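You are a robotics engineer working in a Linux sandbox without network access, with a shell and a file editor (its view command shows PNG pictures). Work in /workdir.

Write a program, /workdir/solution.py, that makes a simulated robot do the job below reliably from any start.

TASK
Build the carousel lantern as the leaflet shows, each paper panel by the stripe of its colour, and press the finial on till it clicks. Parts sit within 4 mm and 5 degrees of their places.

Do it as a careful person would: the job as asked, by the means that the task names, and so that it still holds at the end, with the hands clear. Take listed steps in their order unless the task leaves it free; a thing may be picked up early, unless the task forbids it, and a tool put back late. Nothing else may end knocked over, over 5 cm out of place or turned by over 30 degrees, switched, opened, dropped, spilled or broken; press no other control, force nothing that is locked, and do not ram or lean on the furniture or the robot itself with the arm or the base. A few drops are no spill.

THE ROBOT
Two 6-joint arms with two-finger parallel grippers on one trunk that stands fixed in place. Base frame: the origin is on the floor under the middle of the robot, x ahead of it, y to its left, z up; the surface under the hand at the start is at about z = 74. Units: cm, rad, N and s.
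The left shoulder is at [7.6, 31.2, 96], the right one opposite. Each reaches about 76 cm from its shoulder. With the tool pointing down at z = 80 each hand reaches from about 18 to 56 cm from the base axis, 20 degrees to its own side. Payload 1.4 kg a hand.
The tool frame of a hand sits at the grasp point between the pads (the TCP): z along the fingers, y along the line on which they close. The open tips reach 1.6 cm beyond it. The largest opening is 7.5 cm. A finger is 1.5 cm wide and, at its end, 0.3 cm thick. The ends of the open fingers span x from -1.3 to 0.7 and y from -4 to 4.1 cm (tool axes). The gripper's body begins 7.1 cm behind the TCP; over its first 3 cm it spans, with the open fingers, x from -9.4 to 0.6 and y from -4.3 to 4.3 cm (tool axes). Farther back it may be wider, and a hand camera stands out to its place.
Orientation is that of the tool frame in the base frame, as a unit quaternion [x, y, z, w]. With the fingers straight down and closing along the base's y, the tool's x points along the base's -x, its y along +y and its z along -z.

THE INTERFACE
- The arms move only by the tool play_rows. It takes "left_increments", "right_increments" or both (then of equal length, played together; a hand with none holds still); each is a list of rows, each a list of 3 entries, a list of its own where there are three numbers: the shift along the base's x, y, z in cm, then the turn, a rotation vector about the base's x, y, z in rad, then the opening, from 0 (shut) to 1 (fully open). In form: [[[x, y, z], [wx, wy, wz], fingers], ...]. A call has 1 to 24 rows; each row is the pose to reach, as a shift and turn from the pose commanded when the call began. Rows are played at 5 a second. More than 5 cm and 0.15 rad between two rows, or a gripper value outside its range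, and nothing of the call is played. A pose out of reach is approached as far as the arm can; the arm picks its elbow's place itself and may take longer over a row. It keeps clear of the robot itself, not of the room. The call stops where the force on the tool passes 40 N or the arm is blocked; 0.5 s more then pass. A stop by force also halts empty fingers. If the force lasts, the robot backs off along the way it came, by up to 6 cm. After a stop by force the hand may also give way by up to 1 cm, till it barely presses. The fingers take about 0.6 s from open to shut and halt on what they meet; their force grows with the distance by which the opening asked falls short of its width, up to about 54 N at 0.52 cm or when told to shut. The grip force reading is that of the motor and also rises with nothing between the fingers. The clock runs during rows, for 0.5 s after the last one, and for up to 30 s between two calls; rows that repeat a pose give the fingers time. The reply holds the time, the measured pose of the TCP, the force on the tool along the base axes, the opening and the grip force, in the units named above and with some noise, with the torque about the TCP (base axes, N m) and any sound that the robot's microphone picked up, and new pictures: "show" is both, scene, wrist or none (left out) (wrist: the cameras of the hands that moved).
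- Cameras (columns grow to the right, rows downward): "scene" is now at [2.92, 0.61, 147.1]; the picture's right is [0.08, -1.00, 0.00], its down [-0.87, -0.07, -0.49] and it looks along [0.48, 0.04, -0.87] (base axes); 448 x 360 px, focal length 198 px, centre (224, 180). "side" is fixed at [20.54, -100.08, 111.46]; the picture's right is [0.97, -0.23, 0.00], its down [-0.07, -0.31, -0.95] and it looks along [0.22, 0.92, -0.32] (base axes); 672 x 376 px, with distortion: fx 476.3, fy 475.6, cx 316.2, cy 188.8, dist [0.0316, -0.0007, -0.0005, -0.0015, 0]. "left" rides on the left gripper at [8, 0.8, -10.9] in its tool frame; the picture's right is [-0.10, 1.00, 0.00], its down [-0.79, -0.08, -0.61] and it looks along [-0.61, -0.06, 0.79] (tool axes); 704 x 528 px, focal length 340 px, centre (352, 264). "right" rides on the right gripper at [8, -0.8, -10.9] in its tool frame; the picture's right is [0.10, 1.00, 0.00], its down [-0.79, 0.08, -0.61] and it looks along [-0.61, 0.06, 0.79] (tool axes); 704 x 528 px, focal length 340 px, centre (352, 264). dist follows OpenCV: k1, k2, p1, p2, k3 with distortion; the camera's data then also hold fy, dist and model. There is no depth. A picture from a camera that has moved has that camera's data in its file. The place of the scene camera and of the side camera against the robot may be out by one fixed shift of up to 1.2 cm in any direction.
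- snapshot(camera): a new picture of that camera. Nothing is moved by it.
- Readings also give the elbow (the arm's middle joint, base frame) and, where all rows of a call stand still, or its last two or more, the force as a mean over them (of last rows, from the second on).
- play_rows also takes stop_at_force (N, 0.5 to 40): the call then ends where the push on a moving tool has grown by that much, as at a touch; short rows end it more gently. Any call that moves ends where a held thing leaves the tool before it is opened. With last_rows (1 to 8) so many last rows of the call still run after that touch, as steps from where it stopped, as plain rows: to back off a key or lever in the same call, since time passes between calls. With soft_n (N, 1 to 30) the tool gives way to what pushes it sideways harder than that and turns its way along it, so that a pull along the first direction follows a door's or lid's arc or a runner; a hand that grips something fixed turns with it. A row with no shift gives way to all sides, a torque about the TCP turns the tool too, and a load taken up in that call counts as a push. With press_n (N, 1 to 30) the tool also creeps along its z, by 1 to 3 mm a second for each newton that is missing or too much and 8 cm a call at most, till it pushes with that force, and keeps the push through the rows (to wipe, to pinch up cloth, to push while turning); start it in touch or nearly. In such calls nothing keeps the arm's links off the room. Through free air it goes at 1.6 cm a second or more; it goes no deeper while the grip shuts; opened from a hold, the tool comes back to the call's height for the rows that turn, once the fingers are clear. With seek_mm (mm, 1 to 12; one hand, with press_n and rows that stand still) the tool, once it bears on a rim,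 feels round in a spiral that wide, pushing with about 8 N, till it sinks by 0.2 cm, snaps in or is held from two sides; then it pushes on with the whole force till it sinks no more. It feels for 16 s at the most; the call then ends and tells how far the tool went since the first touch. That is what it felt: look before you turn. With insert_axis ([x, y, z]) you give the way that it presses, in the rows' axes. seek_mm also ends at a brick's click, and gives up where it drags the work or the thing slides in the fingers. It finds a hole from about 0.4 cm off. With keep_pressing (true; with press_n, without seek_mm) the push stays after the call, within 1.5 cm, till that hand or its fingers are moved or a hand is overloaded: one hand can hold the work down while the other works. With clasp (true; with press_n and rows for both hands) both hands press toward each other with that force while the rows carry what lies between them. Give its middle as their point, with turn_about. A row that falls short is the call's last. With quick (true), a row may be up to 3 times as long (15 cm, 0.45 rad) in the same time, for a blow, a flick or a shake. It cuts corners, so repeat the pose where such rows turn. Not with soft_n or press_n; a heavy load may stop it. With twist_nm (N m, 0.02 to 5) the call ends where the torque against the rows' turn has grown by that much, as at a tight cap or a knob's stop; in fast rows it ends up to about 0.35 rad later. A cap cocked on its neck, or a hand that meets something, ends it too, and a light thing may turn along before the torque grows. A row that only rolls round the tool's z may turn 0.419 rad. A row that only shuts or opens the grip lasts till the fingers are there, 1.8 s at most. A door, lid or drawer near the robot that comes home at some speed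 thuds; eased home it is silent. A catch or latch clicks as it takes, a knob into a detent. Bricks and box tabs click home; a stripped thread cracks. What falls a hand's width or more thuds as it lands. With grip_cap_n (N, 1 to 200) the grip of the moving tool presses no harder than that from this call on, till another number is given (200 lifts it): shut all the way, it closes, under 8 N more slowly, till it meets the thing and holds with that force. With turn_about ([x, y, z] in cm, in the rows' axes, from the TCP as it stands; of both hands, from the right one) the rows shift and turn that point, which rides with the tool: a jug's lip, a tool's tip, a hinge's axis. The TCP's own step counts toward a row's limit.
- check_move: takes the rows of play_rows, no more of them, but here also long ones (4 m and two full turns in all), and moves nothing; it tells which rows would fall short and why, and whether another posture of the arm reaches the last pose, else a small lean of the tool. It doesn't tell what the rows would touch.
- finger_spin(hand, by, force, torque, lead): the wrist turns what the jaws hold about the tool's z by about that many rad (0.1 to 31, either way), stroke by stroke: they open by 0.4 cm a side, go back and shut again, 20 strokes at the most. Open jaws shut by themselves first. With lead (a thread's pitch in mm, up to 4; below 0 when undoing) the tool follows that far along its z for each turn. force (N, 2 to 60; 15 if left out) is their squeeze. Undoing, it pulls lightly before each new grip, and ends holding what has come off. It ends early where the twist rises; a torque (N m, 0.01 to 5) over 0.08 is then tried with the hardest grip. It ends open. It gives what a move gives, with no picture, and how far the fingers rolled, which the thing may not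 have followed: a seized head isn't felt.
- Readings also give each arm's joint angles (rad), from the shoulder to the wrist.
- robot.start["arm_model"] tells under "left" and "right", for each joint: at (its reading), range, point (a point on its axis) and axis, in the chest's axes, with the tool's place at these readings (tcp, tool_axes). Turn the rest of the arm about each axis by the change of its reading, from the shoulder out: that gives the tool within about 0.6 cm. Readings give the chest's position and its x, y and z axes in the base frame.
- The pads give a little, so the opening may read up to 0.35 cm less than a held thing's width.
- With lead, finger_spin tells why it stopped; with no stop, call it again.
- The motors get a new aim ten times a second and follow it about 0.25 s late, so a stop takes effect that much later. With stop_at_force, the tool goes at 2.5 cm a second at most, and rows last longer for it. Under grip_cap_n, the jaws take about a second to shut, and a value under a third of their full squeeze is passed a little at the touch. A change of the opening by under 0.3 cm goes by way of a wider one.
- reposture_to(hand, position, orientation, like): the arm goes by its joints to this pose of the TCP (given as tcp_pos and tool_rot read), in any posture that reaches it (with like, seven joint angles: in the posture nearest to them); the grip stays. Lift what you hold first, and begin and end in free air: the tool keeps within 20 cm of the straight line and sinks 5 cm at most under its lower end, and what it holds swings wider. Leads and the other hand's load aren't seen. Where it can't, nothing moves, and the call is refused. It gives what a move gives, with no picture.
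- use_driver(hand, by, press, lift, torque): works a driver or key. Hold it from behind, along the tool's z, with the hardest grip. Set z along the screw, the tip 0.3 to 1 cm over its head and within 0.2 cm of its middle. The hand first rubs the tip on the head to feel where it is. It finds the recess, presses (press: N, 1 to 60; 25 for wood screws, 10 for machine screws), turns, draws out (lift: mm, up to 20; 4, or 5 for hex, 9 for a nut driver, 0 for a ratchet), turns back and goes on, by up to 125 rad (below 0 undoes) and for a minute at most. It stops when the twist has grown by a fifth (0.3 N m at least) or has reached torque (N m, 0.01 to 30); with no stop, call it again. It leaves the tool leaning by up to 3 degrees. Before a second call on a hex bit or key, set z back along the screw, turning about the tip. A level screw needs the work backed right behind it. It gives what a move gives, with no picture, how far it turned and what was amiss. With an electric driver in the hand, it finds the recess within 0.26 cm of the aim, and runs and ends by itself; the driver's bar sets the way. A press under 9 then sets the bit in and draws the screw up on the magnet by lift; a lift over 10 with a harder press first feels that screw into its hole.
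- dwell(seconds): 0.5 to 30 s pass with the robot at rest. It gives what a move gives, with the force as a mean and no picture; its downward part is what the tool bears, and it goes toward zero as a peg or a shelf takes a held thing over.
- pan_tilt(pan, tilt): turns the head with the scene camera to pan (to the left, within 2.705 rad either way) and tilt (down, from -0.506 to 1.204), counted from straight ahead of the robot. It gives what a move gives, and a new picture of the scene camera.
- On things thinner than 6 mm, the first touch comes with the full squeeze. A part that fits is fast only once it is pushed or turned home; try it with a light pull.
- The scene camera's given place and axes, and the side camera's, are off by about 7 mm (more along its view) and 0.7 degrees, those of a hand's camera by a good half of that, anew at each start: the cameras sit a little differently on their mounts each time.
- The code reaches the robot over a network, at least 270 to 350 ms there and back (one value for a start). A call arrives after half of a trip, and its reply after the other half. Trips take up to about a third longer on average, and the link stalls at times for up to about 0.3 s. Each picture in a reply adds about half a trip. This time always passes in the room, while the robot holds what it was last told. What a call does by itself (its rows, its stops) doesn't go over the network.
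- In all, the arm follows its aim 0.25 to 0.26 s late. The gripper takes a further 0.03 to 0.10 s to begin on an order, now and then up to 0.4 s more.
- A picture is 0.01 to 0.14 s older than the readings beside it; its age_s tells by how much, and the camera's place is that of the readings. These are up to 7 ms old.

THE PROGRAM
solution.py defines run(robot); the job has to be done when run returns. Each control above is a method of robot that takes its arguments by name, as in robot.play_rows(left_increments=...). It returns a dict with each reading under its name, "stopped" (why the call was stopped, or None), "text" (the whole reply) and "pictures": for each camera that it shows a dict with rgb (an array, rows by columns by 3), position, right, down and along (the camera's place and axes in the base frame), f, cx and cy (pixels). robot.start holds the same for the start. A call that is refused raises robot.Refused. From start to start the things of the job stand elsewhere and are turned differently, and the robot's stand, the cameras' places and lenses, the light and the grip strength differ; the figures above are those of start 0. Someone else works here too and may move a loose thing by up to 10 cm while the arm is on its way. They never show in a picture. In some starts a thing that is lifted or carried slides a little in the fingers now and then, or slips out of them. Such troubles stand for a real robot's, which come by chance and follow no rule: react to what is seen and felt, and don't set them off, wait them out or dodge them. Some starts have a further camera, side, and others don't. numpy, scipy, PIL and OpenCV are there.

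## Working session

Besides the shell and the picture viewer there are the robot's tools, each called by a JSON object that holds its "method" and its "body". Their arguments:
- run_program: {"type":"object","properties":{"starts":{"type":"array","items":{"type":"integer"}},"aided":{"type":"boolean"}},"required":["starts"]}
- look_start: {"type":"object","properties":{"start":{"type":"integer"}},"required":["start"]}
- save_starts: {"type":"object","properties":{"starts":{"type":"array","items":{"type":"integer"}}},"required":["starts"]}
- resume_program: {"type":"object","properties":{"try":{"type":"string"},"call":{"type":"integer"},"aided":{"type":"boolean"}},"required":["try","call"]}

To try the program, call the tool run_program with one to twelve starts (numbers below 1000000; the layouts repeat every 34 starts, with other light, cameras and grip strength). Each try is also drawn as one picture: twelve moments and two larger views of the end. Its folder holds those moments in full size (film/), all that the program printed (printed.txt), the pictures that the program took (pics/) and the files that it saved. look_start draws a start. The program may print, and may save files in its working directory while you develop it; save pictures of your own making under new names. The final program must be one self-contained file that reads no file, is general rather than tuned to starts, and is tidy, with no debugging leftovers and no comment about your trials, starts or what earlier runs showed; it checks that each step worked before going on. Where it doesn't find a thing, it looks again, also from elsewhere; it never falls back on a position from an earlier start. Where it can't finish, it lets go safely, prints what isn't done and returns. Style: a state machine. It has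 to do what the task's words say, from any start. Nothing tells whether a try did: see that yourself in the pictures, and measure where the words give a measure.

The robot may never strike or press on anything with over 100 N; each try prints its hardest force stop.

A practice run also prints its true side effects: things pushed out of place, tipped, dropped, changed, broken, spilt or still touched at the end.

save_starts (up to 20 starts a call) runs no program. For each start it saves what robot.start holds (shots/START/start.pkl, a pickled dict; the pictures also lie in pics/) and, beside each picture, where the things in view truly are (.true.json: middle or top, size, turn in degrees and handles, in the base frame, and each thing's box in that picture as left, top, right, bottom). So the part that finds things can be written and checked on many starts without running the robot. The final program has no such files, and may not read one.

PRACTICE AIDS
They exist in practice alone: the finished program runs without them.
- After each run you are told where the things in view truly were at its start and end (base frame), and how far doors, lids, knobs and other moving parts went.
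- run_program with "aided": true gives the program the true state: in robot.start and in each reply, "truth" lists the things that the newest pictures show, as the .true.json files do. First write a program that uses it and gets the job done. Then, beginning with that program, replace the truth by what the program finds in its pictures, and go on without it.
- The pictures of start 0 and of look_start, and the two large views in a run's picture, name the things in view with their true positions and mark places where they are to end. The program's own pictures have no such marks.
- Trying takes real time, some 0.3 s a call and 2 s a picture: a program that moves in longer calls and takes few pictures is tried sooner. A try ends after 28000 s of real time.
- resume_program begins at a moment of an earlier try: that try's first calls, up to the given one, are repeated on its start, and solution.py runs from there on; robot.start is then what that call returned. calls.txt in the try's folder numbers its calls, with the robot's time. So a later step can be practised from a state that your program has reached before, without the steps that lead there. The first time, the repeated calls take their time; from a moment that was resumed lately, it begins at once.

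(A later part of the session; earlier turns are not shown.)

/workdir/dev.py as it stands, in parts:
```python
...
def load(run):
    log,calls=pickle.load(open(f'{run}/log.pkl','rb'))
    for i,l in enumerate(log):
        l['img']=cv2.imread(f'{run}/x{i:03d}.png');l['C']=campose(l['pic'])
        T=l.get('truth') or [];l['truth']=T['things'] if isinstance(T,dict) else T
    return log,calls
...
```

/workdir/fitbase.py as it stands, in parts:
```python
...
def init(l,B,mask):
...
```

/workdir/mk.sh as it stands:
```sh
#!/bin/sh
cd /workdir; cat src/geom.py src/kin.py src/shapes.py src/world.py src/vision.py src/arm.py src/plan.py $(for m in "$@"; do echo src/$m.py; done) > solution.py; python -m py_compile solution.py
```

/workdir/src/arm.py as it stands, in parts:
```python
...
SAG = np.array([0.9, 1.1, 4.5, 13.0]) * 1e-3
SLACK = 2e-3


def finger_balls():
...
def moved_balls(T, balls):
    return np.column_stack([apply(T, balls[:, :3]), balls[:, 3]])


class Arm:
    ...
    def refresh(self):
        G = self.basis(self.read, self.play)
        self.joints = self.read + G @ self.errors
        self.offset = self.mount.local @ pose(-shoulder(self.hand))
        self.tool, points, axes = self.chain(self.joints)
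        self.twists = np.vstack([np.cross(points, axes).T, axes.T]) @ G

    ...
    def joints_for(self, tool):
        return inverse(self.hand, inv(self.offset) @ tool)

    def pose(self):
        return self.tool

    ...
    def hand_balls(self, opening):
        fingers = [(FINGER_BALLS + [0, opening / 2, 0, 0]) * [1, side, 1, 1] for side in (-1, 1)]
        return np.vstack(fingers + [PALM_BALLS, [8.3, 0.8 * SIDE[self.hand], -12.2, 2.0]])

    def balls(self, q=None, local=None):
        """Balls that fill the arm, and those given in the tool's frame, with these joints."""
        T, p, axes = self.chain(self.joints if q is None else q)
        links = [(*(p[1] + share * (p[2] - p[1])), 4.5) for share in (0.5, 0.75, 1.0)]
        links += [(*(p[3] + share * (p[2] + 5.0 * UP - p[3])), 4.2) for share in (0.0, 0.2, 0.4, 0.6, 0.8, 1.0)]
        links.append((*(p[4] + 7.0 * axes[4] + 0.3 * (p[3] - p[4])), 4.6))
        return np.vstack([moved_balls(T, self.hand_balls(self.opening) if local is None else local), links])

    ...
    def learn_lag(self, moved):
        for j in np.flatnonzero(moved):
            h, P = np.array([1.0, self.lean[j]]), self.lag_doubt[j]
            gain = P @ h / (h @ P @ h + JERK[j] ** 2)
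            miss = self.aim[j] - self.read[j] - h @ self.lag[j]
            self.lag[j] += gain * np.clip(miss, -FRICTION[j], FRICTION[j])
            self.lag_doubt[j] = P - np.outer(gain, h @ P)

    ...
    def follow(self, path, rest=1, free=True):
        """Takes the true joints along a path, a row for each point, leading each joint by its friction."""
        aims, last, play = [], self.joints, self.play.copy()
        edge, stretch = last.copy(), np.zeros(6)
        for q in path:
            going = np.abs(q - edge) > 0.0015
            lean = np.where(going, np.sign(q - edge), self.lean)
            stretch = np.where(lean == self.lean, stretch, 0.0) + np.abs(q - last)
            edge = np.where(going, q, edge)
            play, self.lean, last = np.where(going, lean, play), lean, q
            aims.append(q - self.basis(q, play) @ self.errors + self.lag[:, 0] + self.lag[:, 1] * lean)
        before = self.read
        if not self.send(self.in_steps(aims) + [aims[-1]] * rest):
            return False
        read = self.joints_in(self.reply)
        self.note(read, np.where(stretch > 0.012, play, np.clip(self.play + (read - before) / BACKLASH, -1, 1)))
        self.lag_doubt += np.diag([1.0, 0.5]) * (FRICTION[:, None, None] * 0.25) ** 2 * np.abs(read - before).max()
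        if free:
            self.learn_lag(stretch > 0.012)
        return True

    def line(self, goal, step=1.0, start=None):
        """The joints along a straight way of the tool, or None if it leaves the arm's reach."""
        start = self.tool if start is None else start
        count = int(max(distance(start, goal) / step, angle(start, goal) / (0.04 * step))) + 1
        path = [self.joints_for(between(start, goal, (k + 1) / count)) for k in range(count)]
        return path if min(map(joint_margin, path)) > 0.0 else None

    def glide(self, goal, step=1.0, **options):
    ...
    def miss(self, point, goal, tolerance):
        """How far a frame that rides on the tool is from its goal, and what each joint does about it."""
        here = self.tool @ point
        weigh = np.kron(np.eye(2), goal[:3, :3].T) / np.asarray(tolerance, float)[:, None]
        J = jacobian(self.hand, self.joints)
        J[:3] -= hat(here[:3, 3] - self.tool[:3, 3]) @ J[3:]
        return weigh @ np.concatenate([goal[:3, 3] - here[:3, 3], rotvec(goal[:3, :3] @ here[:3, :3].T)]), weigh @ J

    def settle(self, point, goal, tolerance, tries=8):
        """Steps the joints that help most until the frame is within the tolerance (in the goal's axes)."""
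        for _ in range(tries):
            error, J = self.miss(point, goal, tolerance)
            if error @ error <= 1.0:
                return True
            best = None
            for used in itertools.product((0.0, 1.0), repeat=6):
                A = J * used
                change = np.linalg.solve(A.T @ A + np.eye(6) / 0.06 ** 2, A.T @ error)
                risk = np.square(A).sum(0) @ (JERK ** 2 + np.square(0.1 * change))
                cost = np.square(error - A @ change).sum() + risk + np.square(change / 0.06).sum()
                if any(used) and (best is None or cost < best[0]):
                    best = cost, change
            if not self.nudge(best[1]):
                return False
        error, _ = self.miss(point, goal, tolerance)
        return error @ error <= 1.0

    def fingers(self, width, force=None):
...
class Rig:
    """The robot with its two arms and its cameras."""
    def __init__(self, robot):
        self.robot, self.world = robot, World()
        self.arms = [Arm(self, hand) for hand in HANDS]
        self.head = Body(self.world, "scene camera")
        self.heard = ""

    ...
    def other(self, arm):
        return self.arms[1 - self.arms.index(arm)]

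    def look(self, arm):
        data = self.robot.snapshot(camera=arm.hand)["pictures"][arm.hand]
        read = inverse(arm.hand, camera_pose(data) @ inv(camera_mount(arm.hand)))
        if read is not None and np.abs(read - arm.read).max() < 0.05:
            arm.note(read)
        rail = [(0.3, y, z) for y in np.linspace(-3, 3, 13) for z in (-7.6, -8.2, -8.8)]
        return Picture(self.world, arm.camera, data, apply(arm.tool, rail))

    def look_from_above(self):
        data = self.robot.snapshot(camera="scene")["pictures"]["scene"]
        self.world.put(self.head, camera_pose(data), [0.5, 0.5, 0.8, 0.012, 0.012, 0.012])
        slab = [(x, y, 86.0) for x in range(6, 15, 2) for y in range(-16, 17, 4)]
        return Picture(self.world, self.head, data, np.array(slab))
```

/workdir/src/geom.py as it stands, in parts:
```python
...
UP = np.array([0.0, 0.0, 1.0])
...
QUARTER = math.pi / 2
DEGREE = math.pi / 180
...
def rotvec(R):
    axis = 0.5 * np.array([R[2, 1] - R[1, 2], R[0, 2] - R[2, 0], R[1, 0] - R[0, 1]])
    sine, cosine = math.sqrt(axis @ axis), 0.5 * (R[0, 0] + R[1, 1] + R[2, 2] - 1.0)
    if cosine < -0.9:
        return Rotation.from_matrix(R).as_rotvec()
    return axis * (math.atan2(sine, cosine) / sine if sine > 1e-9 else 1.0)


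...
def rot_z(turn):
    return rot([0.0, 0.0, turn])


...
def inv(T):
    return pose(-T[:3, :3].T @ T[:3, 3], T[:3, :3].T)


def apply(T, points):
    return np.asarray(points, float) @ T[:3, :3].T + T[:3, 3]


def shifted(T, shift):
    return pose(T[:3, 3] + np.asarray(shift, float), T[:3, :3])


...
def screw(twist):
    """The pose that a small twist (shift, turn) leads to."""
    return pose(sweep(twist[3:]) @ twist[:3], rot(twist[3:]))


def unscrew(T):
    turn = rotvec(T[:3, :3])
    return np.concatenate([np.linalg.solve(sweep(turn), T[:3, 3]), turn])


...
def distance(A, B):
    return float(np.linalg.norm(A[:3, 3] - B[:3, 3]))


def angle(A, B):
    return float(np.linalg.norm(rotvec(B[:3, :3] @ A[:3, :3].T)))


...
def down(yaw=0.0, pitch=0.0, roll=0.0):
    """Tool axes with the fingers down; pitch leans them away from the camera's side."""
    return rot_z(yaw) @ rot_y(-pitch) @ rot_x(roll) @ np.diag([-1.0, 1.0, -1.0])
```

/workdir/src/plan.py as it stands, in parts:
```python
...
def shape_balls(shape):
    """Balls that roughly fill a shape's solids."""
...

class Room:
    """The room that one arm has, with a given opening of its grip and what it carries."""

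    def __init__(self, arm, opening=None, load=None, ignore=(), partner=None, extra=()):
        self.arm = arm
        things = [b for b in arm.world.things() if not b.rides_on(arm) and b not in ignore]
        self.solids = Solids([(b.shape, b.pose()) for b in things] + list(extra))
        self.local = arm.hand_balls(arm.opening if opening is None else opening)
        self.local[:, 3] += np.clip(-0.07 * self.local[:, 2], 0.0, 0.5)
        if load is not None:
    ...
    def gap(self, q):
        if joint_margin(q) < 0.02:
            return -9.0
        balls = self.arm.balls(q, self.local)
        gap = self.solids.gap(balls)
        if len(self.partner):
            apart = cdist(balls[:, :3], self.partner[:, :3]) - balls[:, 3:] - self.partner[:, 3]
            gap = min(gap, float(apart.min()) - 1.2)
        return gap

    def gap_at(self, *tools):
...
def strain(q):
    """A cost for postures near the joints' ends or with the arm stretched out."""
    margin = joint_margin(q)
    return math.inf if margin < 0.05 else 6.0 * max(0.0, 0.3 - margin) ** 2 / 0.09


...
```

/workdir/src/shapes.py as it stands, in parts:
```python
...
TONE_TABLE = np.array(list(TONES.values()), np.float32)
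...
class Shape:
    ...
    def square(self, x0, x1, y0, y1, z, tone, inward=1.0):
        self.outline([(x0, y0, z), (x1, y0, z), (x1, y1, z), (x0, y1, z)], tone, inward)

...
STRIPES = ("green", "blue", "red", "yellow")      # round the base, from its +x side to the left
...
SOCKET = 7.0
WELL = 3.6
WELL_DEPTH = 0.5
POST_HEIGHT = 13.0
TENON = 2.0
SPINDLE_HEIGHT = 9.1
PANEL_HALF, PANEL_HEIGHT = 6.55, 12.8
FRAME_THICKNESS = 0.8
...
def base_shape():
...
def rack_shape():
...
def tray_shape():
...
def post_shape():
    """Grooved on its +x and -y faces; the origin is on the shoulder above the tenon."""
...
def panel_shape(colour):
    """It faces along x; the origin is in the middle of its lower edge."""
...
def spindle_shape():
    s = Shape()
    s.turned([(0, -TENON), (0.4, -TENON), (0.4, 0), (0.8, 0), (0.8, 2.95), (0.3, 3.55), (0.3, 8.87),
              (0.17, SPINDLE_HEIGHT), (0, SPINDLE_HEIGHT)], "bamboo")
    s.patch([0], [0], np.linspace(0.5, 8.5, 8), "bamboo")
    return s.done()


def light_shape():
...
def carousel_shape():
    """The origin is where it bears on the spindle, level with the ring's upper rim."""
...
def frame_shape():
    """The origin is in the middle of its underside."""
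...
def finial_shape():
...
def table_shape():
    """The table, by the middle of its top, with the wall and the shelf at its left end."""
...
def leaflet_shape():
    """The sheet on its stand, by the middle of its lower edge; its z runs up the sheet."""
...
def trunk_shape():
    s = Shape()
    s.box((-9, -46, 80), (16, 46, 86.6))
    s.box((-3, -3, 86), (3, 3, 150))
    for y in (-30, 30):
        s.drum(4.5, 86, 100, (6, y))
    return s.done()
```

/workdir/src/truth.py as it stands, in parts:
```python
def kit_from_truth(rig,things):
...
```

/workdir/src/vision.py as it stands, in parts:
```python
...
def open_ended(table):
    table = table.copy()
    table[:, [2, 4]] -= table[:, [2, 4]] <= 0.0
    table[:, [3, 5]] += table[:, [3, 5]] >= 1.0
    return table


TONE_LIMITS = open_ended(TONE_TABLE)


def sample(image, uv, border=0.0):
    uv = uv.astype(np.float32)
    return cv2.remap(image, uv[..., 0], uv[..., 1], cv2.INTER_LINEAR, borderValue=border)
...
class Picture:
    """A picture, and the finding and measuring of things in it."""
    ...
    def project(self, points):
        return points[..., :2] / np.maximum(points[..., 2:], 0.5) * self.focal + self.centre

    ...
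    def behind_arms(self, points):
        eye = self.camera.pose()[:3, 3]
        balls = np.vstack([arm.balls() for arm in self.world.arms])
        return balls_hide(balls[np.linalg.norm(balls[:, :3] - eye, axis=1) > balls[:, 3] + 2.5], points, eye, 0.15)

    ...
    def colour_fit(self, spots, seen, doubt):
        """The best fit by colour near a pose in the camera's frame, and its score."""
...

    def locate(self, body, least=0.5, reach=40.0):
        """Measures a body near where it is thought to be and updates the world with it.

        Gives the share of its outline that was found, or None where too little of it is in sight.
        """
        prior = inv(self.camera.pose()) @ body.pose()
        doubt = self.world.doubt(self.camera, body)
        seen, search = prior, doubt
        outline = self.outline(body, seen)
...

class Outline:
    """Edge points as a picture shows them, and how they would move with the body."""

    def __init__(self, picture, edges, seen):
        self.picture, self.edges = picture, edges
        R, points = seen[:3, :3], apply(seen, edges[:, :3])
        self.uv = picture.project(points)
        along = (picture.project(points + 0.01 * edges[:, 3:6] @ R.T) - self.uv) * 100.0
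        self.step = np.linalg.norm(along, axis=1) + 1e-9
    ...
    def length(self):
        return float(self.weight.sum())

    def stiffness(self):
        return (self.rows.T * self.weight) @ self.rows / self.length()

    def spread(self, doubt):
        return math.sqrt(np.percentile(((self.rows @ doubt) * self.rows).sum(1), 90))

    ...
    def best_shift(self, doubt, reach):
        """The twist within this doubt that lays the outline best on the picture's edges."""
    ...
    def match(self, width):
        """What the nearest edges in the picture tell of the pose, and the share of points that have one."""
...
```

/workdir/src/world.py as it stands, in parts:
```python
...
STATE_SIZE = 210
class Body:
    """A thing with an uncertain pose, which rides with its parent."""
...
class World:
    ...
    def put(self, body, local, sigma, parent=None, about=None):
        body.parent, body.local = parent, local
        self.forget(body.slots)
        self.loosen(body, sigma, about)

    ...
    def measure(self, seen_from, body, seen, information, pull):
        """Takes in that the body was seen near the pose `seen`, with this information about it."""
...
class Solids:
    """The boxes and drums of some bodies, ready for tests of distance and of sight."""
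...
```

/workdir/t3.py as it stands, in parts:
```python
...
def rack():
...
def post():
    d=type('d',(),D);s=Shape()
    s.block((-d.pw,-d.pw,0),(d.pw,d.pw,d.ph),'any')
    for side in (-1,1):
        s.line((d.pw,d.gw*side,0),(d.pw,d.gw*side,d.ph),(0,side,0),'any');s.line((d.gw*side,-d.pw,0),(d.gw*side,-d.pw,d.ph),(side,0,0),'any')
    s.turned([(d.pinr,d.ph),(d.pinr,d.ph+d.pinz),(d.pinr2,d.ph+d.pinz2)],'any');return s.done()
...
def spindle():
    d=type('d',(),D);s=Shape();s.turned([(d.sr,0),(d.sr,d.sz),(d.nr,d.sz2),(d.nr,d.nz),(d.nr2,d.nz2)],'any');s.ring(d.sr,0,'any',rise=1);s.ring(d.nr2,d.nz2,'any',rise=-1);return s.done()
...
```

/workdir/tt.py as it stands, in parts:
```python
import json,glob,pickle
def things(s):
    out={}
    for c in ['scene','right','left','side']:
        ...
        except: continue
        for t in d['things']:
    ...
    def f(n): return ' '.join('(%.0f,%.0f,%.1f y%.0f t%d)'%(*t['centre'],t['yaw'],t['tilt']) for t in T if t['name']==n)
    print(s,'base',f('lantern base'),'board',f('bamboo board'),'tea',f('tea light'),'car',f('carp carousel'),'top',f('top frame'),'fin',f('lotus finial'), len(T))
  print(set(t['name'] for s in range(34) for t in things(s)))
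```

View /workdir/v/a.png

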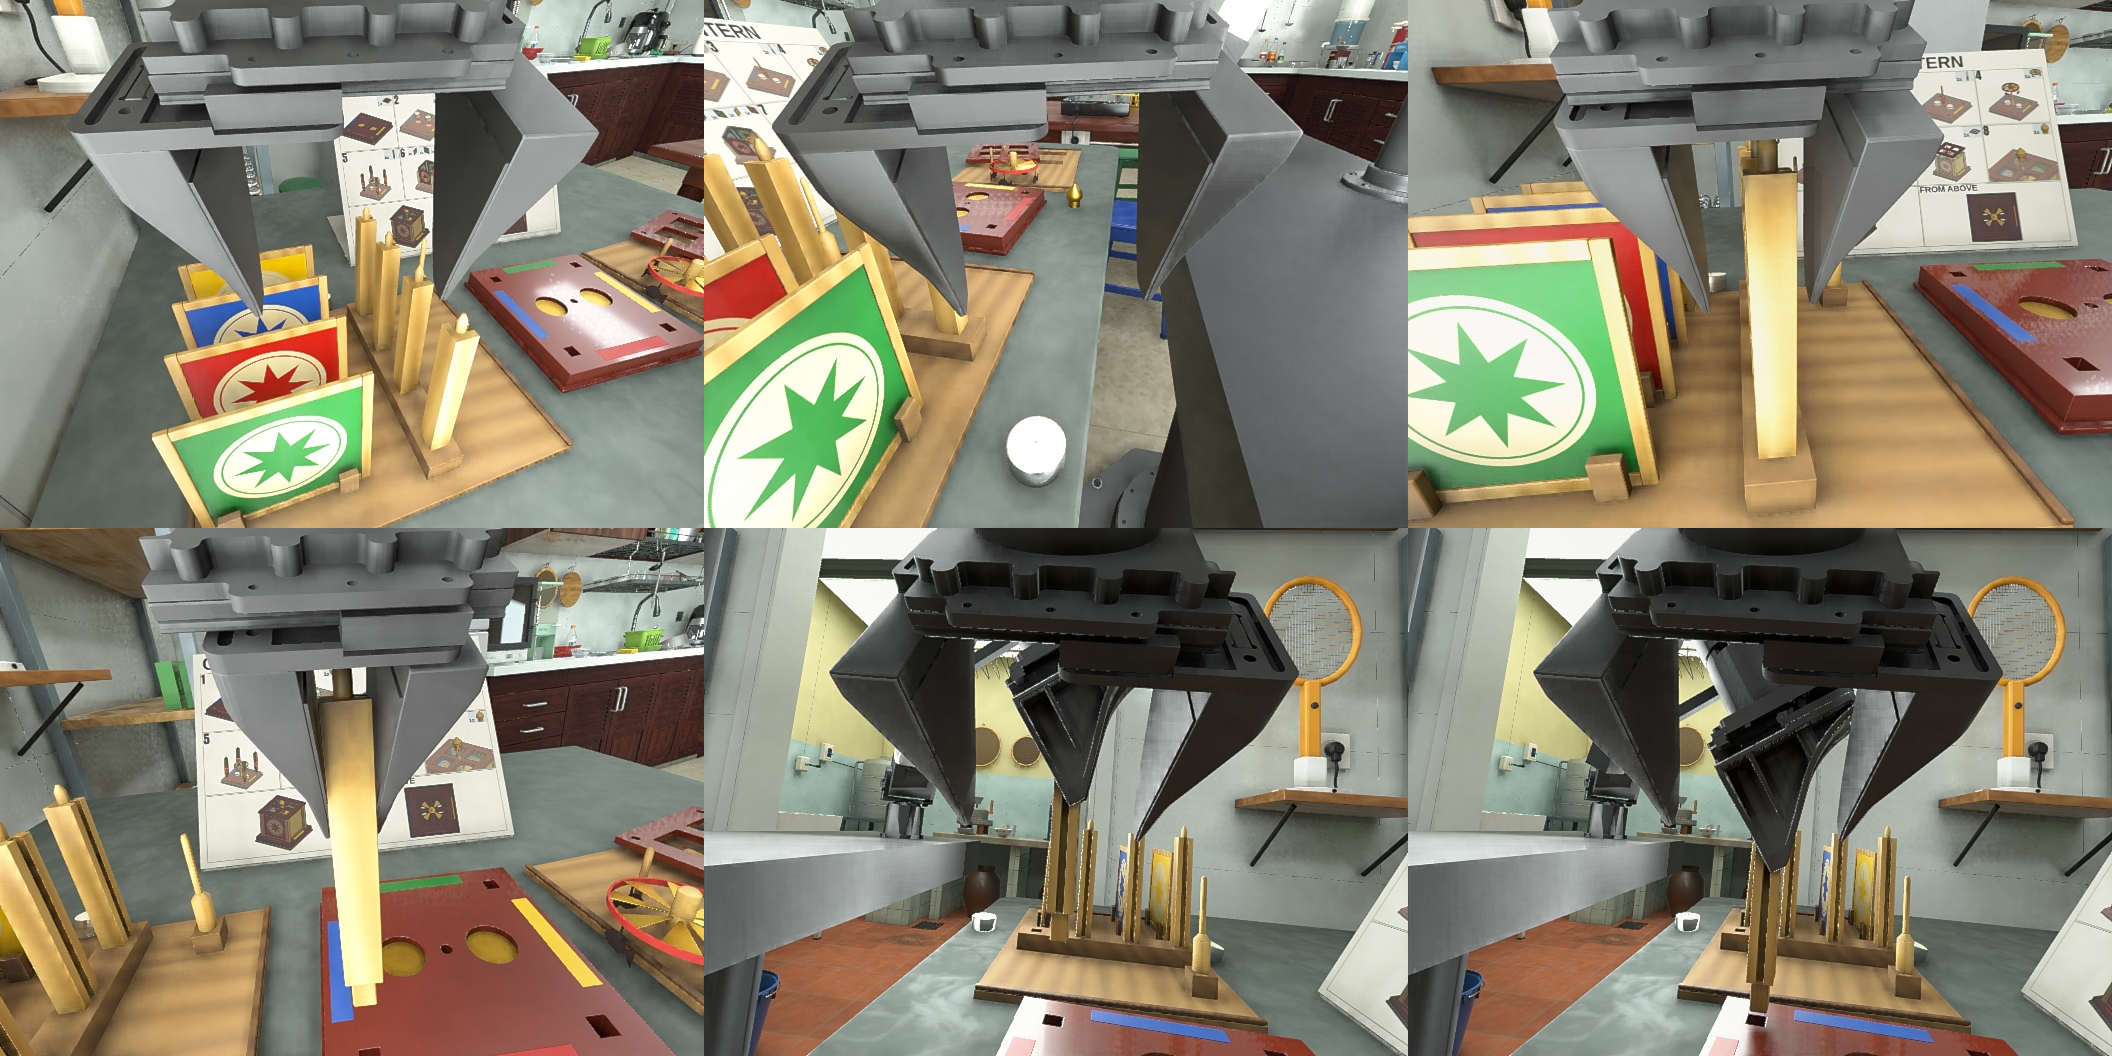

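```bash
cd /workdir; python - <<'E'
import re
p='src/vision.py';s=open(p).read()
a=s.index('    def locate(self');b=s.index('class Outline')
s=s[:a]+'''    def fit(self, body, prior, doubt):
        """The body's pose in the camera's frame by its edges, with the outline there; None if it is out of sight."""
        seen, search = prior, doubt
        outline = self.outline(body, seen)
        if outline.length() < LEAST_OUTLINE:
            return None
        if outline.spread(search) > SEARCH_REACH / 3 and len(body.shape.spots):
            spots = body.shape.spots[~self.behind_arms(apply(self.camera.pose() @ prior, body.shape.spots[:, :3]))]
            if np.maximum(spots[:, 4], 0.0).sum() > 3.0:
                seen = self.colour_fit(spots, seen, doubt)[0]
                search = np.linalg.inv(np.linalg.inv(doubt) + outline.stiffness() / 3.0 ** 2)
                outline = self.outline(body, seen)
        for _ in range(2):
            if outline.length() >= LEAST_OUTLINE and outline.spread(search) > 1.0:
                seen = seen @ screw(outline.best_shift(search, SEARCH_REACH))
                search = np.linalg.inv(np.linalg.inv(search) + outline.stiffness() / 1.0 ** 2)
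                outline = self.outline(body, seen)
        if outline.length() < LEAST_OUTLINE:
            return None
        firmness = np.linalg.inv(doubt)
        for width in (1.6, 1.2, 0.9, 0.7):
            information, pull, _ = outline.match(width)
            seen = seen @ screw(np.linalg.solve(information + firmness, pull + firmness @ unscrew(inv(seen) @ prior)))
            outline = Outline(self, outline.edges, seen)
        return seen, outline

    def locate(self, body, least=0.55, slack=UNNOTICED):
        """Measures a body where it is thought to be, give or take the slack, and updates the world with it.

        Gives True if it is there, False if it is not, and None where too little of it is in sight.
        """
        prior = inv(self.camera.pose()) @ body.pose()
        doubt = self.world.doubt(self.camera, body)
        wide = doubt + np.diag(np.square(slack))
        fit = self.fit(body, prior, wide)
        if fit is None:
            return None
        seen, outline = fit
        information, pull, found = outline.match(0.7)
        told = information @ unscrew(inv(prior) @ seen) + pull
        jump = (np.linalg.solve(information + np.linalg.inv(wide), told)
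                - np.linalg.solve(information + np.linalg.inv(doubt), told))
        has_moved = told @ jump > SURPRISE
        self.last = (found, told @ jump, outline.length())  #D
        if found < least + 0.1 * has_moved:
            return False
        if has_moved:
            self.world.covariance[body.slots, body.slots] += 4 * np.outer(jump, jump) + 0.1 * np.diag(np.square(slack))
        self.world.measure(self.camera, body, seen, information, pull)
        return True


'''+s[b:]
s=s.replace('''TONE_LIMITS = open_ended(TONE_TABLE)
''','''TONE_LIMITS = open_ended(TONE_TABLE)
LEAST_OUTLINE, SEARCH_REACH = 25.0, 40.0                      # pixels
UNNOTICED = np.array([0.08, 0.08, 0.08, 0.008, 0.008, 0.008])   # how far anything may have shifted unseen
SURPRISE = 25.0
''')
open(p,'w').write(s)

p='src/arm.py';s=open(p).read()
s=s.replace('''            error, J = self.miss(point, goal, tolerance)
            if error @ error <= 1.0:
                return True
''','''            error, J = self.miss(point, goal, tolerance)
            if np.abs(error).max() <= 1.0:
                return True
''').replace('''        error, _ = self.miss(point, goal, tolerance)
        return error @ error <= 1.0
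''','''        return self.is_at(point, goal, tolerance)

    def is_at(self, point, goal, tolerance):
        return np.abs(self.miss(point, goal, tolerance)[0]).max() <= 1.0
''')
s=s.replace('''        if free:
            self.learn_lag(stretch > 0.012)
        return True
''','''        if free:
            self.learn_lag(stretch > 0.012)
        else:
            self.strained()
        return True

    def strained(self):
        """A push bends the arm in ways that its readings do not show."""
        slack = slice(self.slots.stop - 6, self.slots.stop)
        self.world.covariance[slack, slack] += np.diag(np.square(BENDING))
''').replace('''SLACK = 2e-3
''','''SLACK = 2e-3
BENDING = np.array([3.0, 2.5, 2.0, 3.0, 5.0, 2.0]) * 1e-3
''')
open(p,'w').write(s)
E
cat > src/debug.py <<'E'

import pickle as _pk, os as _os, time as _time, zlib as _zl
_LOG=open('log.txt','a')
_T=[0.0];_N=[0]
def log(*a):
    with np.printoptions(precision=1,suppress=True,linewidth=200):
        print('%4.0f'%_T[0],*[('%.2f'%x if isinstance(x,float) else x) for x in a],file=_LOG,flush=True)
def show(T):
    return 'mm[%.1f %.1f %.1f] deg[%.1f %.1f %.1f]'%(*10*T[:3,3],*np.degrees(rotvec(T[:3,:3])))
def dump_state(rig):
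    w=rig.world
    return dict(P=w.covariance.copy(),arms=[dict(errors=a.errors.copy(),read=a.read,play=a.play,opening=a.opening,aim=a.aim,lag=a.lag.copy(),lag_doubt=a.lag_doubt.copy(),lean=a.lean,grip=a.grip,held=a.held and a.held.name) for a in rig.arms],
        bodies=[(n.name,None if n.parent is None else getattr(n.parent,'name',None) or n.parent.hand,n.local,n.slots.start) for n in w.nodes if isinstance(n,Body)])
def instrument(robot):
    class Spy:
        Refused=getattr(robot,'Refused',Exception);start=robot.start;rig=None;calls=0;truth=None
        def __getattr__(s,name):
            def f(**k):
                s.calls+=1;r=getattr(robot,name)(**k)
                if 't' in r: _T[0]=r['t']
                if name=='snapshot': s.data=r['pictures'][k['camera']];s.cam=k['camera'];s.truth=r.get('truth')
                else:
                    ex=[l for l in r['text'].split('\n') if l and not l.startswith(('left_','right_','chest','head','t:','right joints','left joints'))]
                    if ex or r.get('stopped'): log('NOTE call',s.calls,name,ex,r.get('stopped'))
                return r
            return f
    spy=Spy();init=Picture.__init__;loc=Picture.locate
    def pinit(self,world,*a):
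        init(self,world,*a);_N[0]+=1;self.n=_N[0]
        open('p%03d.pkl'%self.n,'wb').write(_zl.compress(_pk.dumps(dict(cam=spy.cam,data={k:v for k,v in spy.data.items() if k!='rgb'},state=dump_state(world.arms[0].rig),call=spy.calls,truth=spy.truth)),1))
        log('  PIC',self.n,spy.cam,'call',spy.calls)
    def ploc(self,body,*a,**k):
        M=inv(self.camera.pose())@body.pose();f=loc(self,body,*a,**k)
        if f is not None: log('    see' if f else '    MISS',body.name,'%.2f chi %.0f len %.0f'%self.last,show(inv(M)@inv(self.camera.pose())@body.pose()) if f else '')
        return f
    Picture.__init__=pinit;Picture.locate=ploc
    return spy
E
cat > viz.py <<'E'
def overlay(pic,bodies,sc=2,crop=None,text='',flip=True):
    im=cv2.resize((np.clip(pic.rgb[:,:,::-1],0,1)*255).astype(np.uint8),None,fx=sc,fy=sc,interpolation=cv2.INTER_CUBIC)
    U=[]
    for b in bodies:
        o=pic.outline(b,inv(pic.camera.pose())@b.pose())
        if len(o.uv)==0: continue
        o.match(.7);U.append(o.uv)
        for (u,v),m,s,w,st in zip((o.uv+.5)*sc,o.miss,o.sure,o.weight,o.step):
            c=(255,255,255) if w<.5*min(st,5) else (255,255,0) if abs(m)<.9 and s>.5 else (255,0,255)
            im[int(v):int(v)+(2 if sc>2 else 1),int(u):int(u)+2]=c
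    if isinstance(crop,str):
        if U: U=np.vstack(U);lo=np.maximum(U.min(0)-15,0).astype(int);hi=(U.max(0)+15).astype(int);crop=(*lo,*hi)
        else: crop=None
    if crop is not None: im=im[int(crop[1]*sc):int(crop[3]*sc),int(crop[0]*sc):int(crop[2]*sc)]
    if flip: im=im[::-1,::-1]
    im=np.ascontiguousarray(im);cv2.putText(im,text,(3,12),0,.45,(0,255,255),1)
    return im
def tile(ims,out='/workdir/v/a.png',W=1800):
    rows=[[]];w=0
    for i in ims:
        if i.size==0: continue
        if w+i.shape[1]>W and rows[-1]: rows.append([]);w=0
        rows[-1].append(i);w+=i.shape[1]
    R=[]
    for r in rows:
        H=max(i.shape[0] for i in r);R.append(np.hstack([cv2.copyMakeBorder(i,0,H-i.shape[0],0,2,0) for i in r]))
    W=max(r.shape[1] for r in R);cv2.imwrite(out,np.vstack([cv2.copyMakeBorder(r,0,2,0,W-r.shape[1],0) for r in R]))
def zoom(pic,P,half,sc,bodies=(),text=''):
    uv=pic.project(apply(inv(pic.camera.pose()),np.array(P)));hx,hy=(half,half) if np.isscalar(half) else half
    uv=np.clip(uv,0,pic.size);c=(max(int(uv[0]-hx),0),max(int(uv[1]-hy),0),int(uv[0]+hx),int(uv[1]+hy));return overlay(pic,bodies,sc,c,text,pic.camera.name!='scene camera')
E
ls runs/009_start0/pics | tr '\n' ' ' | cut -c1-600; python - <<'E'
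import pickle
s=pickle.load(open('/workdir/shots/0/start.pkl','rb'));print(s.keys());print(s['text'][:300])
E
```

```text
000_left.json 000_left.png 000_right.json 000_right.png 000_scene.json 000_scene.png 000_side.json 000_side.png 004_scene.json 004_scene.png 005_scene.json 005_scene.png 011_left.json 011_left.png 014_left.json 014_left.png 018_right.json 018_right.png 021_right.json 021_right.png 024_right.json 024_right.png 028_right.json 028_right.png 030_right.json 030_right.png 033_right.json 033_right.png 035_right.json 035_right.png 038_right.json 038_right.png 040_right.json 040_right.png 044_right.json 044_right.png 046_right.json 046_right.png 049_right.json 049_right.png 051_right.json 051_right.png
dict_keys(['stopped', 'text', 't', 'left_tcp_pos', 'left_tool_rot', 'left_contact_force', 'left_wrist_torque', 'left_opening', 'left_grasp_force', 'left_joint angles', 'left_elbow', 'right_tcp_pos', 'right_tool_rot', 'right_contact_force', 'right_wrist_torque', 'right_opening', 'right_grasp_force', 'right_joint angles', 'right_elbow', 'chest position', 'chest axes', 'head pan, tilt', 'pictures', 'arm_model'])
t: 0.0
left_tcp_pos: [25.68, 47.11, 96.58]
left_tool_rot: [-0.004, 1.0, 0.002, -0.002]
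left_contact_force: [0.1, 0.1, 0.8]
left_wrist_torque: [0.01, -0.03, 0.01]
left_opening: 7.5
left_grasp_force: 0.1
left_joint angles: [-0.616, 0.093, 0.0, 1.787, 1.264, 1.576, -0.609]
left_elbow: [9.58, 32.73, 122
```

```bash
cd /workdir; cat > src/parts.py <<'E'


# ---------------------------------------------------------------- the parts, and how they may be held

BACK_OFF = 4.0
HOVER = 1.8
NOBODY = np.zeros((0, 4))
HERE = np.eye(4)


class Grip:
    """A tool pose in a part's frame that puts the pads, this far beyond the TCP, on a point."""

    def __init__(self, point, yaw, pitch, depth, cost=0.0, roll=0):
        R = down(yaw * DEGREE, pitch * DEGREE, roll * DEGREE)
        self.pose, self.cost = pose(np.array(point, float) - depth * R[:, 2], R), cost


class Part(Body):
    """A piece of the lantern. Its `mouth` goes `entry` deep into its place; it is lifted by `lift` to come free."""

    sides, width, spare, force = 24, 1.0, 2.4, 54
    lift, entry, mouth = 2.0, 1.0, 0.0
    aim = (0.05, 0.05, 0.15, 0.02, 0.02, 0.3)

    def __init__(self, kit, name, shape):
        super().__init__(kit.world, name, shape)
        self.kit = kit
        self.turns = [pose(turn=rot_z(2 * math.pi * k / self.sides)) for k in range(self.sides)]
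        body = Solids([(shape, HERE)])
        hand = kit.rig.arms[0].hand_balls(self.width + self.spare)
        self.grips = [g for g in self.ways_to_hold() if body.gap(moved_balls(g.pose, hand)) > 0.25]

    def ways_to_hold(self):
        raise NotImplementedError

    def places(self):
        """The poses in which the part may end."""
        raise NotImplementedError

    def bearers(self, place):
        """The things to be measured before the part goes to this place."""
        return [self.kit.base]

    def nearest_place(self, goal):
        """The end pose, as now known, that is most like this one."""
        place = min(self.places(), key=lambda T: distance(T, goal))
        return min((place @ turn for turn in self.turns), key=lambda T: angle(T, goal))


class Light(Part):
    width, spare, force, entry = 3.6, 2.0, 30, WELL_DEPTH
    aim = (0.07, 0.07, 0.15, 0.05, 0.05, 0.3)

    def ways_to_hold(self):
        return [Grip((0, 0, 1.15 + 0.004 * abs(pitch)), 0, pitch, 1.2, abs(pitch - 20) / 20)
                for pitch in (-30, -15, 0, 15, 28, 38, 46)]

    def places(self):
        wells = [self.kit.base.pose() @ pose((0, y, -WELL_DEPTH)) for y in (-WELL, WELL)]
        others = [light.pose() for light in self.kit.lights if light is not self and light.local is not None]
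        return [well for well in wells if all(distance(well, T) > 2.5 for T in others)]


class Spindle(Part):
    width, lift, entry, mouth = 1.6, TENON + 1.0, TENON, -TENON
    aim = (0.03, 0.03, 0.15, 0.02, 0.02, 0.3)

    def ways_to_hold(self):
        return [Grip((0, 0, 1.9), 0, pitch, 0.6, abs(pitch - 28) / 20) for pitch in (15, 28, 38, 46)]

    def places(self):
        return [self.kit.base.pose()]


class Carousel(Part):
    width, lift, entry, mouth = 1.4, 4.5, 1.5, -1.5

    def ways_to_hold(self):
        return [Grip((0, 0, 1.3), 0, pitch, 0.9, abs(pitch - 15) / 20) for pitch in (0, 15, 28, 38, 46)]

    def places(self):
        return [pose(apply(self.kit.spindle.pose(), SPINDLE_HEIGHT * UP), self.kit.base.pose()[:3, :3])]

    def bearers(self, place):
        return [self.kit.base, self.kit.spindle]


class Post(Part):
    sides, width, spare, lift, entry, mouth = 1, 1.8, 2.0, TENON + 1.0, TENON, -TENON
    aim = (0.03, 0.03, 0.15, 0.015, 0.015, 0.02)

    def ways_to_hold(self):
        return [Grip((0, 0, z), yaw, pitch, 0.3, z / 5 + abs(pitch - 28) / 25) for yaw in (0, 90, 180, 270)
                for z in (4, 6.5, 9, 11.5) for pitch in (-30, -15, 0, 15, 28, 40, 52, 65)]

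    def places(self):
        sockets = [self.kit.base.pose() @ pose(turn=rot_z(k * QUARTER)) @ pose((-SOCKET, SOCKET, 0)) for k in range(4)]
        others = [post.pose() for post in self.kit.posts if post is not self and post.local is not None]
        return [T for T in sockets if all(distance(T, there) > 2.5 for there in others)]


class Panel(Part):
    sides, width, spare, lift, entry = 2, 0.35, 2.4, 3.6, POST_HEIGHT
    aim = (0.05, 0.08, 0.2, 0.015, 0.025, 0.008)

    def ways_to_hold(self):
        return [Grip((0, y, PANEL_HEIGHT - 0.7), 90, pitch, 0.8, abs(y) / 4 + abs(pitch - 15) / 40)
                for y in (-4.5, -2.2, 0, 2.2, 4.5) for pitch in (-45, -30, -15, 0, 15, 30, 45, 55, 65, 75)]

    def side(self):
        return self.kit.base.pose() @ pose(turn=rot_z(STRIPES.index(self.name) * QUARTER)) @ pose((SOCKET, 0, 0))

    def places(self):
        side = self.side()
        posts = [inv(side) @ post.pose() for post in self.bearers(side)[1:]]
        if len(posts) != 2:
            return [side]
        a, b = sorted((min(apply(T, [(0.65, 0, POST_HEIGHT), (0, -0.65, POST_HEIGHT)]), key=lambda p: abs(p[1]))
                       for T in posts), key=lambda p: p[1])
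        return [side @ pose((a + b) / 2 * [1, 1, 0], rot_z(math.atan2(a[0] - b[0], b[1] - a[1])))]

    def bearers(self, place):
        return [self.kit.base] + [post for post in self.kit.posts if distance(post.pose(), place) < SOCKET + 1.0]


class Frame(Part):
    sides, width, spare, lift, entry = 4, 1.8, 2.4, 2.5, 1.3
    aim = (0.07, 0.07, 0.15, 0.015, 0.015, 0.008)

    def ways_to_hold(self):
        return [Grip((x, 0, 0.62 + 0.003 * pitch), 0, pitch, 1.25, abs(pitch - 10) / 20)
                for x in (-3.1, 2.4) for pitch in (0, 12, 24, 36)]

    def places(self):
        return [self.kit.base.pose() @ pose((0, 0, POST_HEIGHT))]

    def bearers(self, place):
        return [self.kit.base] + self.kit.posts


class Finial(Part):
    width, spare, entry = 2.8, 2.0, 1.0

    def ways_to_hold(self):
        return [Grip((0, 0, 2.05), 0, pitch, 0.8, abs(pitch - 10) / 20) for pitch in range(-75, 91, 15)]

    def places(self):
        return [self.kit.frame.pose() @ pose((0, 0, FRAME_THICKNESS))]

    def bearers(self, place):
        return [self.kit.frame]


class Kit:
    """All things on the table."""

    def __init__(self, rig):
        self.rig, self.world = rig, rig.world
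        self.trunk = Body(self.world, "trunk", trunk_shape())
        self.world.put(self.trunk, np.eye(4), np.zeros(6))
        self.table = Body(self.world, "table", table_shape())
        self.leaflet = Body(self.world, "leaflet", leaflet_shape())
        self.base = Body(self.world, "base", base_shape())
        self.rack = Body(self.world, "rack", rack_shape())
        self.tray = Body(self.world, "tray", tray_shape())
        self.lights = [Light(self, "tea light %d" % k, light_shape()) for k in (1, 2)]
        self.spindle = Spindle(self, "spindle", spindle_shape())
        self.carousel = Carousel(self, "carousel", carousel_shape())
        self.posts = [Post(self, "post %d" % k, post_shape()) for k in (1, 2, 3, 4)]
        self.panels = [Panel(self, colour, panel_shape(colour)) for colour in STRIPES]
        self.frame = Frame(self, "frame", frame_shape())
        self.finial = Finial(self, "finial", finial_shape())


# ---------------------------------------------------------------- choosing hands and grips

PASSING = 7.0      # the cost of passing a part from hand to hand


def effort(room, *tools):
    """A cost for having the tool at all these poses; infinite where it cannot be."""
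    joints = [room.arm.joints_for(T) for T in tools]
    cost = max(strain(q) for q in joints)
    for q in joints if cost < math.inf else ():
        gap = room.gap(q)
        if gap < 0.05:
            return math.inf
        cost += 1.5 * max(0.0, 0.8 - gap)
    return cost


def backed_off(tool, by=BACK_OFF):
    return tool @ pose((0, 0, -by))


def cheapest(options):
    return min(options, key=lambda option: option[0], default=(math.inf,))


def picks(arm, part):
    """The ways in which the arm can take the part: cost, grip and the tool's pose in the part's frame."""
    room = Room(arm, part.width + part.spare, ignore=[part], partner=NOBODY)
    found = []
    for grip, turn in itertools.product(part.grips, part.turns):
        tool = part.pose() @ turn @ grip.pose
        cost = effort(room, tool, backed_off(tool), shifted(tool, part.lift * UP))
        if cost < math.inf:
            found.append((cost + grip.cost, grip, turn @ grip.pose))
    return sorted(found, key=lambda option: option[0])


class Placing:
    """The ways in which the hands can get a part to one of some places."""

    def __init__(self, part, places):
        self.part, self.places, self.rig = part, places, part.kit.rig
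        self.rooms = {arm: Room(arm, part.width + part.spare / 2, ignore=[part], partner=NOBODY) for arm in self.rig.arms}
        self.by_grip = {}

    def direct(self, arm, hold):
        """The least cost of placing the part with this hold, and the part's pose then."""
        options = []
        for goal in (place @ turn for place in self.places for turn in self.part.turns):
            tool = goal @ hold
            above = shifted(tool, (self.part.entry + HOVER) * UP)
            options.append((effort(self.rooms[arm], tool, backed_off(tool, 2.5), above), goal))
        return cheapest(options)

    def cost(self, arm, grip):
        if (arm, grip) not in self.by_grip:
            self.by_grip[arm, grip] = self.direct(arm, grip.pose)[0]
        return self.by_grip[arm, grip]

    def passing(self, giver, hold, again=True):
        """The best way to pass the part on: cost, the other hand's hold and the part's pose for it."""
        taker, part = self.rig.other(giver), self.part
        ends = sorted(((self.cost(taker, grip) + grip.cost, grip) for grip in part.grips), key=lambda end: end[0])
        best = (math.inf,)
        for cost, grip in ends:
            for turn in part.turns[::1 + part.sides // 12] if cost + 1.0 < best[0] else ():
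                price, *meeting = self.meeting(giver, hold, turn @ grip.pose)
                best = cheapest([best, (cost + price, turn @ grip.pose, *meeting)])
        if best[0] == math.inf and again:
            for grip in sorted(part.grips, key=lambda g: g.cost)[::1 + len(part.grips) // 20]:
                price, *meeting = self.meeting(giver, hold, grip.pose)
                if price + PASSING < best[0]:
                    best = cheapest([best, (price + PASSING + self.passing(taker, grip.pose, False)[0], grip.pose, *meeting)])
        return best

    def meeting(self, giver, hold, new_hold):
        """The best pose of the part for the other hand to take it in: cost and pose."""
        taker, part = self.rig.other(giver), self.part
        wide = part.width + part.spare
        hands = [np.vstack([moved_balls(backed_off(T, by), arm.hand_balls(wide)) for by in (0.0, BACK_OFF)])
                 for arm, T in ((giver, hold), (taker, new_hold))]
        if balls_gap(*hands) < 1.3:
            return (math.inf,)
        middle, options = (hold[:3, 3] + new_hold[:3, 3]) / 2, []
        for x, y, z, turn in itertools.product((31, 40), (-9, 0, 9), (99, 107), np.arange(18) * 20 * DEGREE):
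            T = pose((x, y, z), rot_z(turn)) @ pose(-middle)
            cost = strain(giver.joints_for(T @ hold))
            if cost < math.inf:
                options.append((cost + strain(taker.joints_for(T @ new_hold)) + 0.01 * (z - 99 + abs(y)), T))
        for cost, T in sorted(options, key=lambda option: option[0])[:25]:
            if cost == math.inf:
                break
            for arm, mine, theirs in ((giver, hold, new_hold), (taker, new_hold, hold)):
                waiting = self.rig.other(arm)
                room = Room(arm, wide, (part.shape, inv(mine)), [part], waiting.balls(
                    waiting.joints_for(T @ theirs), waiting.hand_balls(part.width)))
                cost += effort(room, T @ mine, backed_off(T @ mine))
            if cost < math.inf and self.rooms[giver].solids.gap(moved_balls(T, shape_balls(part.shape))) > 2.0:
                return cost, T
        return (math.inf,)

    def best_pick(self):
        """The best way to begin: cost, arm and hold."""
        starts = sorted(((cost, arm, grip, hold) for arm in self.rig.arms for cost, grip, hold in picks(arm, self.part)),
                        key=lambda start: start[0])
        best = cheapest([(cost + self.cost(arm, grip), arm, hold) for cost, arm, grip, hold in starts])
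        tried = set()
        for cost, arm, grip, hold in starts:
            if cost + PASSING < best[0] and grip not in tried and (len(tried) < 6 or best[0] == math.inf):
                tried.add(grip)
                best = cheapest([best, (cost + PASSING + self.passing(arm, hold, len(tried) > 3)[0], arm, hold)])
        return best
E
python - <<'E'
p='/workdir/src/plan.py';s=open(p).read()
s=s.replace('''        gap = self.solids.gap(balls)
        if len(self.partner):
            apart = cdist(balls[:, :3], self.partner[:, :3]) - balls[:, 3:] - self.partner[:, 3]
            gap = min(gap, float(apart.min()) - 1.2)
        return gap
''','''        return min(self.solids.gap(balls), balls_gap(balls, self.partner) - 1.2)
''').replace('''class Room:
''','''def balls_gap(a, b):
    return float((cdist(a[:, :3], b[:, :3]) - a[:, 3:] - b[:, 3]).min(initial=99.0))


class Room:
''')
open(p,'w').write(s)
E
cat > off.py <<'E'
# offline helpers: load the modules, rebuild a logged state, overlay drawing
import pickle,json,glob,sys,time,os,zlib
os.chdir('/workdir')
MODS=[m for m in 'geom kin shapes world vision arm plan parts survey skills truth'.split() if os.path.exists(f'/workdir/src/{m}.py')]
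for _m in MODS: exec(compile(open(f'/workdir/src/{_m}.py').read(),f'/workdir/src/{_m}.py','exec'))
exec(open('/workdir/src/debug.py').read().replace("open('log.txt','a')","sys.stdout"))
exec(open('/workdir/viz.py').read())
np.set_printoptions(precision=3,suppress=True,linewidth=170)
class Stub:
    def __init__(s,start): s.start=start
    def snapshot(s,camera): return {'pictures':{camera:s.pic}}
START0=pickle.load(open('/workdir/shots/0/start.pkl','rb'))
def rundir(run): return run if '/' in run else glob.glob('/workdir/runs/*%s_start%s'%tuple(run.split('_')))[0]
def reload(run,n):
    run=rundir(run);d=pickle.loads(zlib.decompress(open(f'{run}/p{n:03d}.pkl','rb').read()));st=d['state']
    rig=Rig(Stub(START0));w=rig.world;kit=Kit(rig)
    B={b.name:b for b in w.nodes if isinstance(b,Body)};B.update({a.hand:a for a in rig.arms})
    for name,par,loc,slot in st['bodies']:
        assert B[name].slots.start==slot;B[name].parent=B.get(par);B[name].local=loc
    for a,s in zip(rig.arms,st['arms']):
        for k,v in s.items(): setattr(a,k,v)
        a.held=B.get(s['held']);a.refresh()
    rig.robot.pic=dict(d['data'],rgb=cv2.imread(f"{run}/pics/{d['call']+1:03d}_{d['cam']}.png")[:,:,::-1])
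    pic=rig.look_from_above() if d['cam']=='scene' else rig.look(B[d['cam']])
    w.covariance=np.zeros((STATE_SIZE,STATE_SIZE));k=len(st['P']);w.covariance[:k,:k]=st['P'];pic.truth=d['truth'];pic.kit=kit;return pic,B
E
cat > t10.py <<'E'
import tt
exec(open('off.py').read())
for s in map(int,sys.argv[1:]):
    t0=time.time();rig=Rig(Stub(pickle.load(open(f'shots/{s}/start.pkl','rb'))));kit=kit_from_truth(rig,tt.things(s));w=rig.world;out=[]
    parts=kit.lights+[kit.spindle,kit.carousel]+kit.posts+sorted(kit.panels,key=lambda p:p.pose()[0,3])+[kit.frame,kit.finial]
    for p in parts:
        pl=p.places();t1=time.time()
        if isinstance(p,Post): pl=[max(pl,key=lambda T:T[0,3]-.5*T[1,3])]
        P=Placing(p,pl);b=P.best_pick()
        out.append(p.name[:2]+':'+('%s%.0f%s'%(b[1].hand[0],b[0],'' if P.direct(b[1],b[2])[0]<9 else 'H') if b[0]<math.inf else 'NO')+('(%.0fs)'%(time.time()-t1) if time.time()-t1>3 else ''));p.parent=None;p.local=pl[0]
    print(s,kit.base.pose()[:2,3].round(),kit.rack.pose()[:2,3].round(),' '.join(out),'%.0fs'%(time.time()-t0),flush=True)
E
(timeout 280 python t10.py 0 2 3 9 > /tmp/a.txt 2>&1 &  timeout 280 python t10.py 16 20 23 25 >/tmp/b.txt 2>&1; wait); cat /tmp/a.txt /tmp/b.txt
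```

```text
0 [ 43. -11.] [42. 20.] te:NO te:r2 sp:l0 ca:r0 po:NO(7s) po:l2 po:r2 po:l1 gr:r1 re:r1 bl:l2 ye:NO(4s) fr:r0 fi:r0 17s
2 [42. -3.] [42. 30.] te:l1 te:l1 sp:l0 ca:r0 po:NO(3s) po:l1 po:l2 po:l1 gr:l1 re:l5 bl:l2 ye:l1 fr:r0 fi:r0 8s
3 [32. -2.] [42. 30.] te:l2 te:l1 sp:l0 ca:r0 po:l4 po:l1 po:l2 po:l1 gr:l1 re:l0 bl:l0 ye:l1 fr:r0 fi:r0 4s
9 [36. -8.] [42. 24.] te:l2 te:l4 sp:l0 ca:r0 po:NO(8s) po:l1 po:l2 po:l1 gr:r3 re:l0 bl:NO(5s) ye:l2 fr:r0 fi:r0 16s
16 [34.  3.] [42. 34.] te:r1 te:l1 sp:l0 ca:r0 po:l2 po:l1 po:l2 po:l1 gr:l0 re:l1 bl:l1 ye:l0 fr:r0 fi:r0 8s
20 [ 44. -14.] [42. 20.] te:r1 te:l2 sp:l1 ca:r0 po:r5 po:l2 po:r2 po:l1 gr:r2 re:r1 bl:r4 ye:NO(4s) fr:r0 fi:r0 14s
23 [42. -0.] [42. 30.] te:l2 te:l2 sp:l0 ca:r0 po:NO(6s) po:l1 po:l2 po:l1 gr:l2 re:l0 bl:l0 ye:l3 fr:r0 fi:NO 11s
25 [44. -8.] [42. 24.] te:l2 te:l1 sp:l0 ca:r0 po:NO(6s) po:l1 po:r5 po:l1 gr:r5 re:l2 bl:l2 ye:NO(4s) fr:r0 fi:r0 14s
```

```bash
cd /workdir; python - <<'E'
p='/workdir/src/parts.py';s=open(p).read()
s=s.replace('''                room = Room(arm, wide, (part.shape, inv(mine)), [part], waiting.balls(
                    waiting.joints_for(T @ theirs), waiting.hand_balls(part.width)))
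                cost += effort(room, T @ mine, backed_off(T @ mine))
''','''                partner = waiting.balls(waiting.joints_for(T @ theirs), waiting.hand_balls(part.width))
                cost += effort(Room(arm, wide, ignore=[part], partner=partner), T @ mine, backed_off(T @ mine))
''')
open(p,'w').write(s)
E
(timeout 280 python t10.py 0 2 9 7 > /tmp/a.txt 2>&1 &  timeout 280 python t10.py 20 23 25 29 >/tmp/b.txt 2>&1; wait); cat /tmp/a.txt /tmp/b.txt
```

```text
0 [ 43. -11.] [42. 20.] te:NO te:r2 sp:l0 ca:r0 po:NO(8s) po:l2 po:r2 po:l1 gr:r1 re:r1 bl:l2 ye:l17H fr:r0 fi:r0 17s
2 [42. -3.] [42. 30.] te:l1 te:l1 sp:l0 ca:r0 po:NO(6s) po:l1 po:l2 po:l1 gr:l1 re:l5 bl:l2 ye:l1 fr:r0 fi:r0 13s
9 [36. -8.] [42. 24.] te:l2 te:l4 sp:l0 ca:r0 po:NO(8s) po:l1 po:l2 po:l1 gr:r3 re:l0 bl:l17H ye:l2 fr:r0 fi:r0 13s
7 [ 46. -18.] [46. 14.] te:r1 te:l2 sp:r1 ca:r0 po:r4 po:r2 po:r2 po:l1 gr:r6 re:r2 bl:l4 ye:r31H fr:r1 fi:r0 7s
20 [ 44. -14.] [42. 20.] te:r1 te:l2 sp:l1 ca:r0 po:r5 po:l2 po:r2 po:l1 gr:r2 re:r1 bl:r4 ye:l17H fr:r0 fi:r0 14s
23 [42. -0.] [42. 30.] te:l2 te:l2 sp:l0 ca:r0 po:NO(8s) po:l1 po:l2 po:l1 gr:l2 re:l0 bl:l0 ye:l3 fr:r0 fi:NO 14s
25 [44. -8.] [42. 24.] te:l2 te:l1 sp:l0 ca:r0 po:NO(6s) po:l1 po:r5 po:l1 gr:r5 re:l2 bl:l2 ye:l17H fr:r0 fi:r0 13s
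29 [ 47. -16.] [46. 14.] te:NO te:r1 sp:r1 ca:r0 po:r6 po:r2 po:r2 po:l1 gr:r3 re:r1 bl:l3 ye:r31H fr:r0 fi:r0 3s
```

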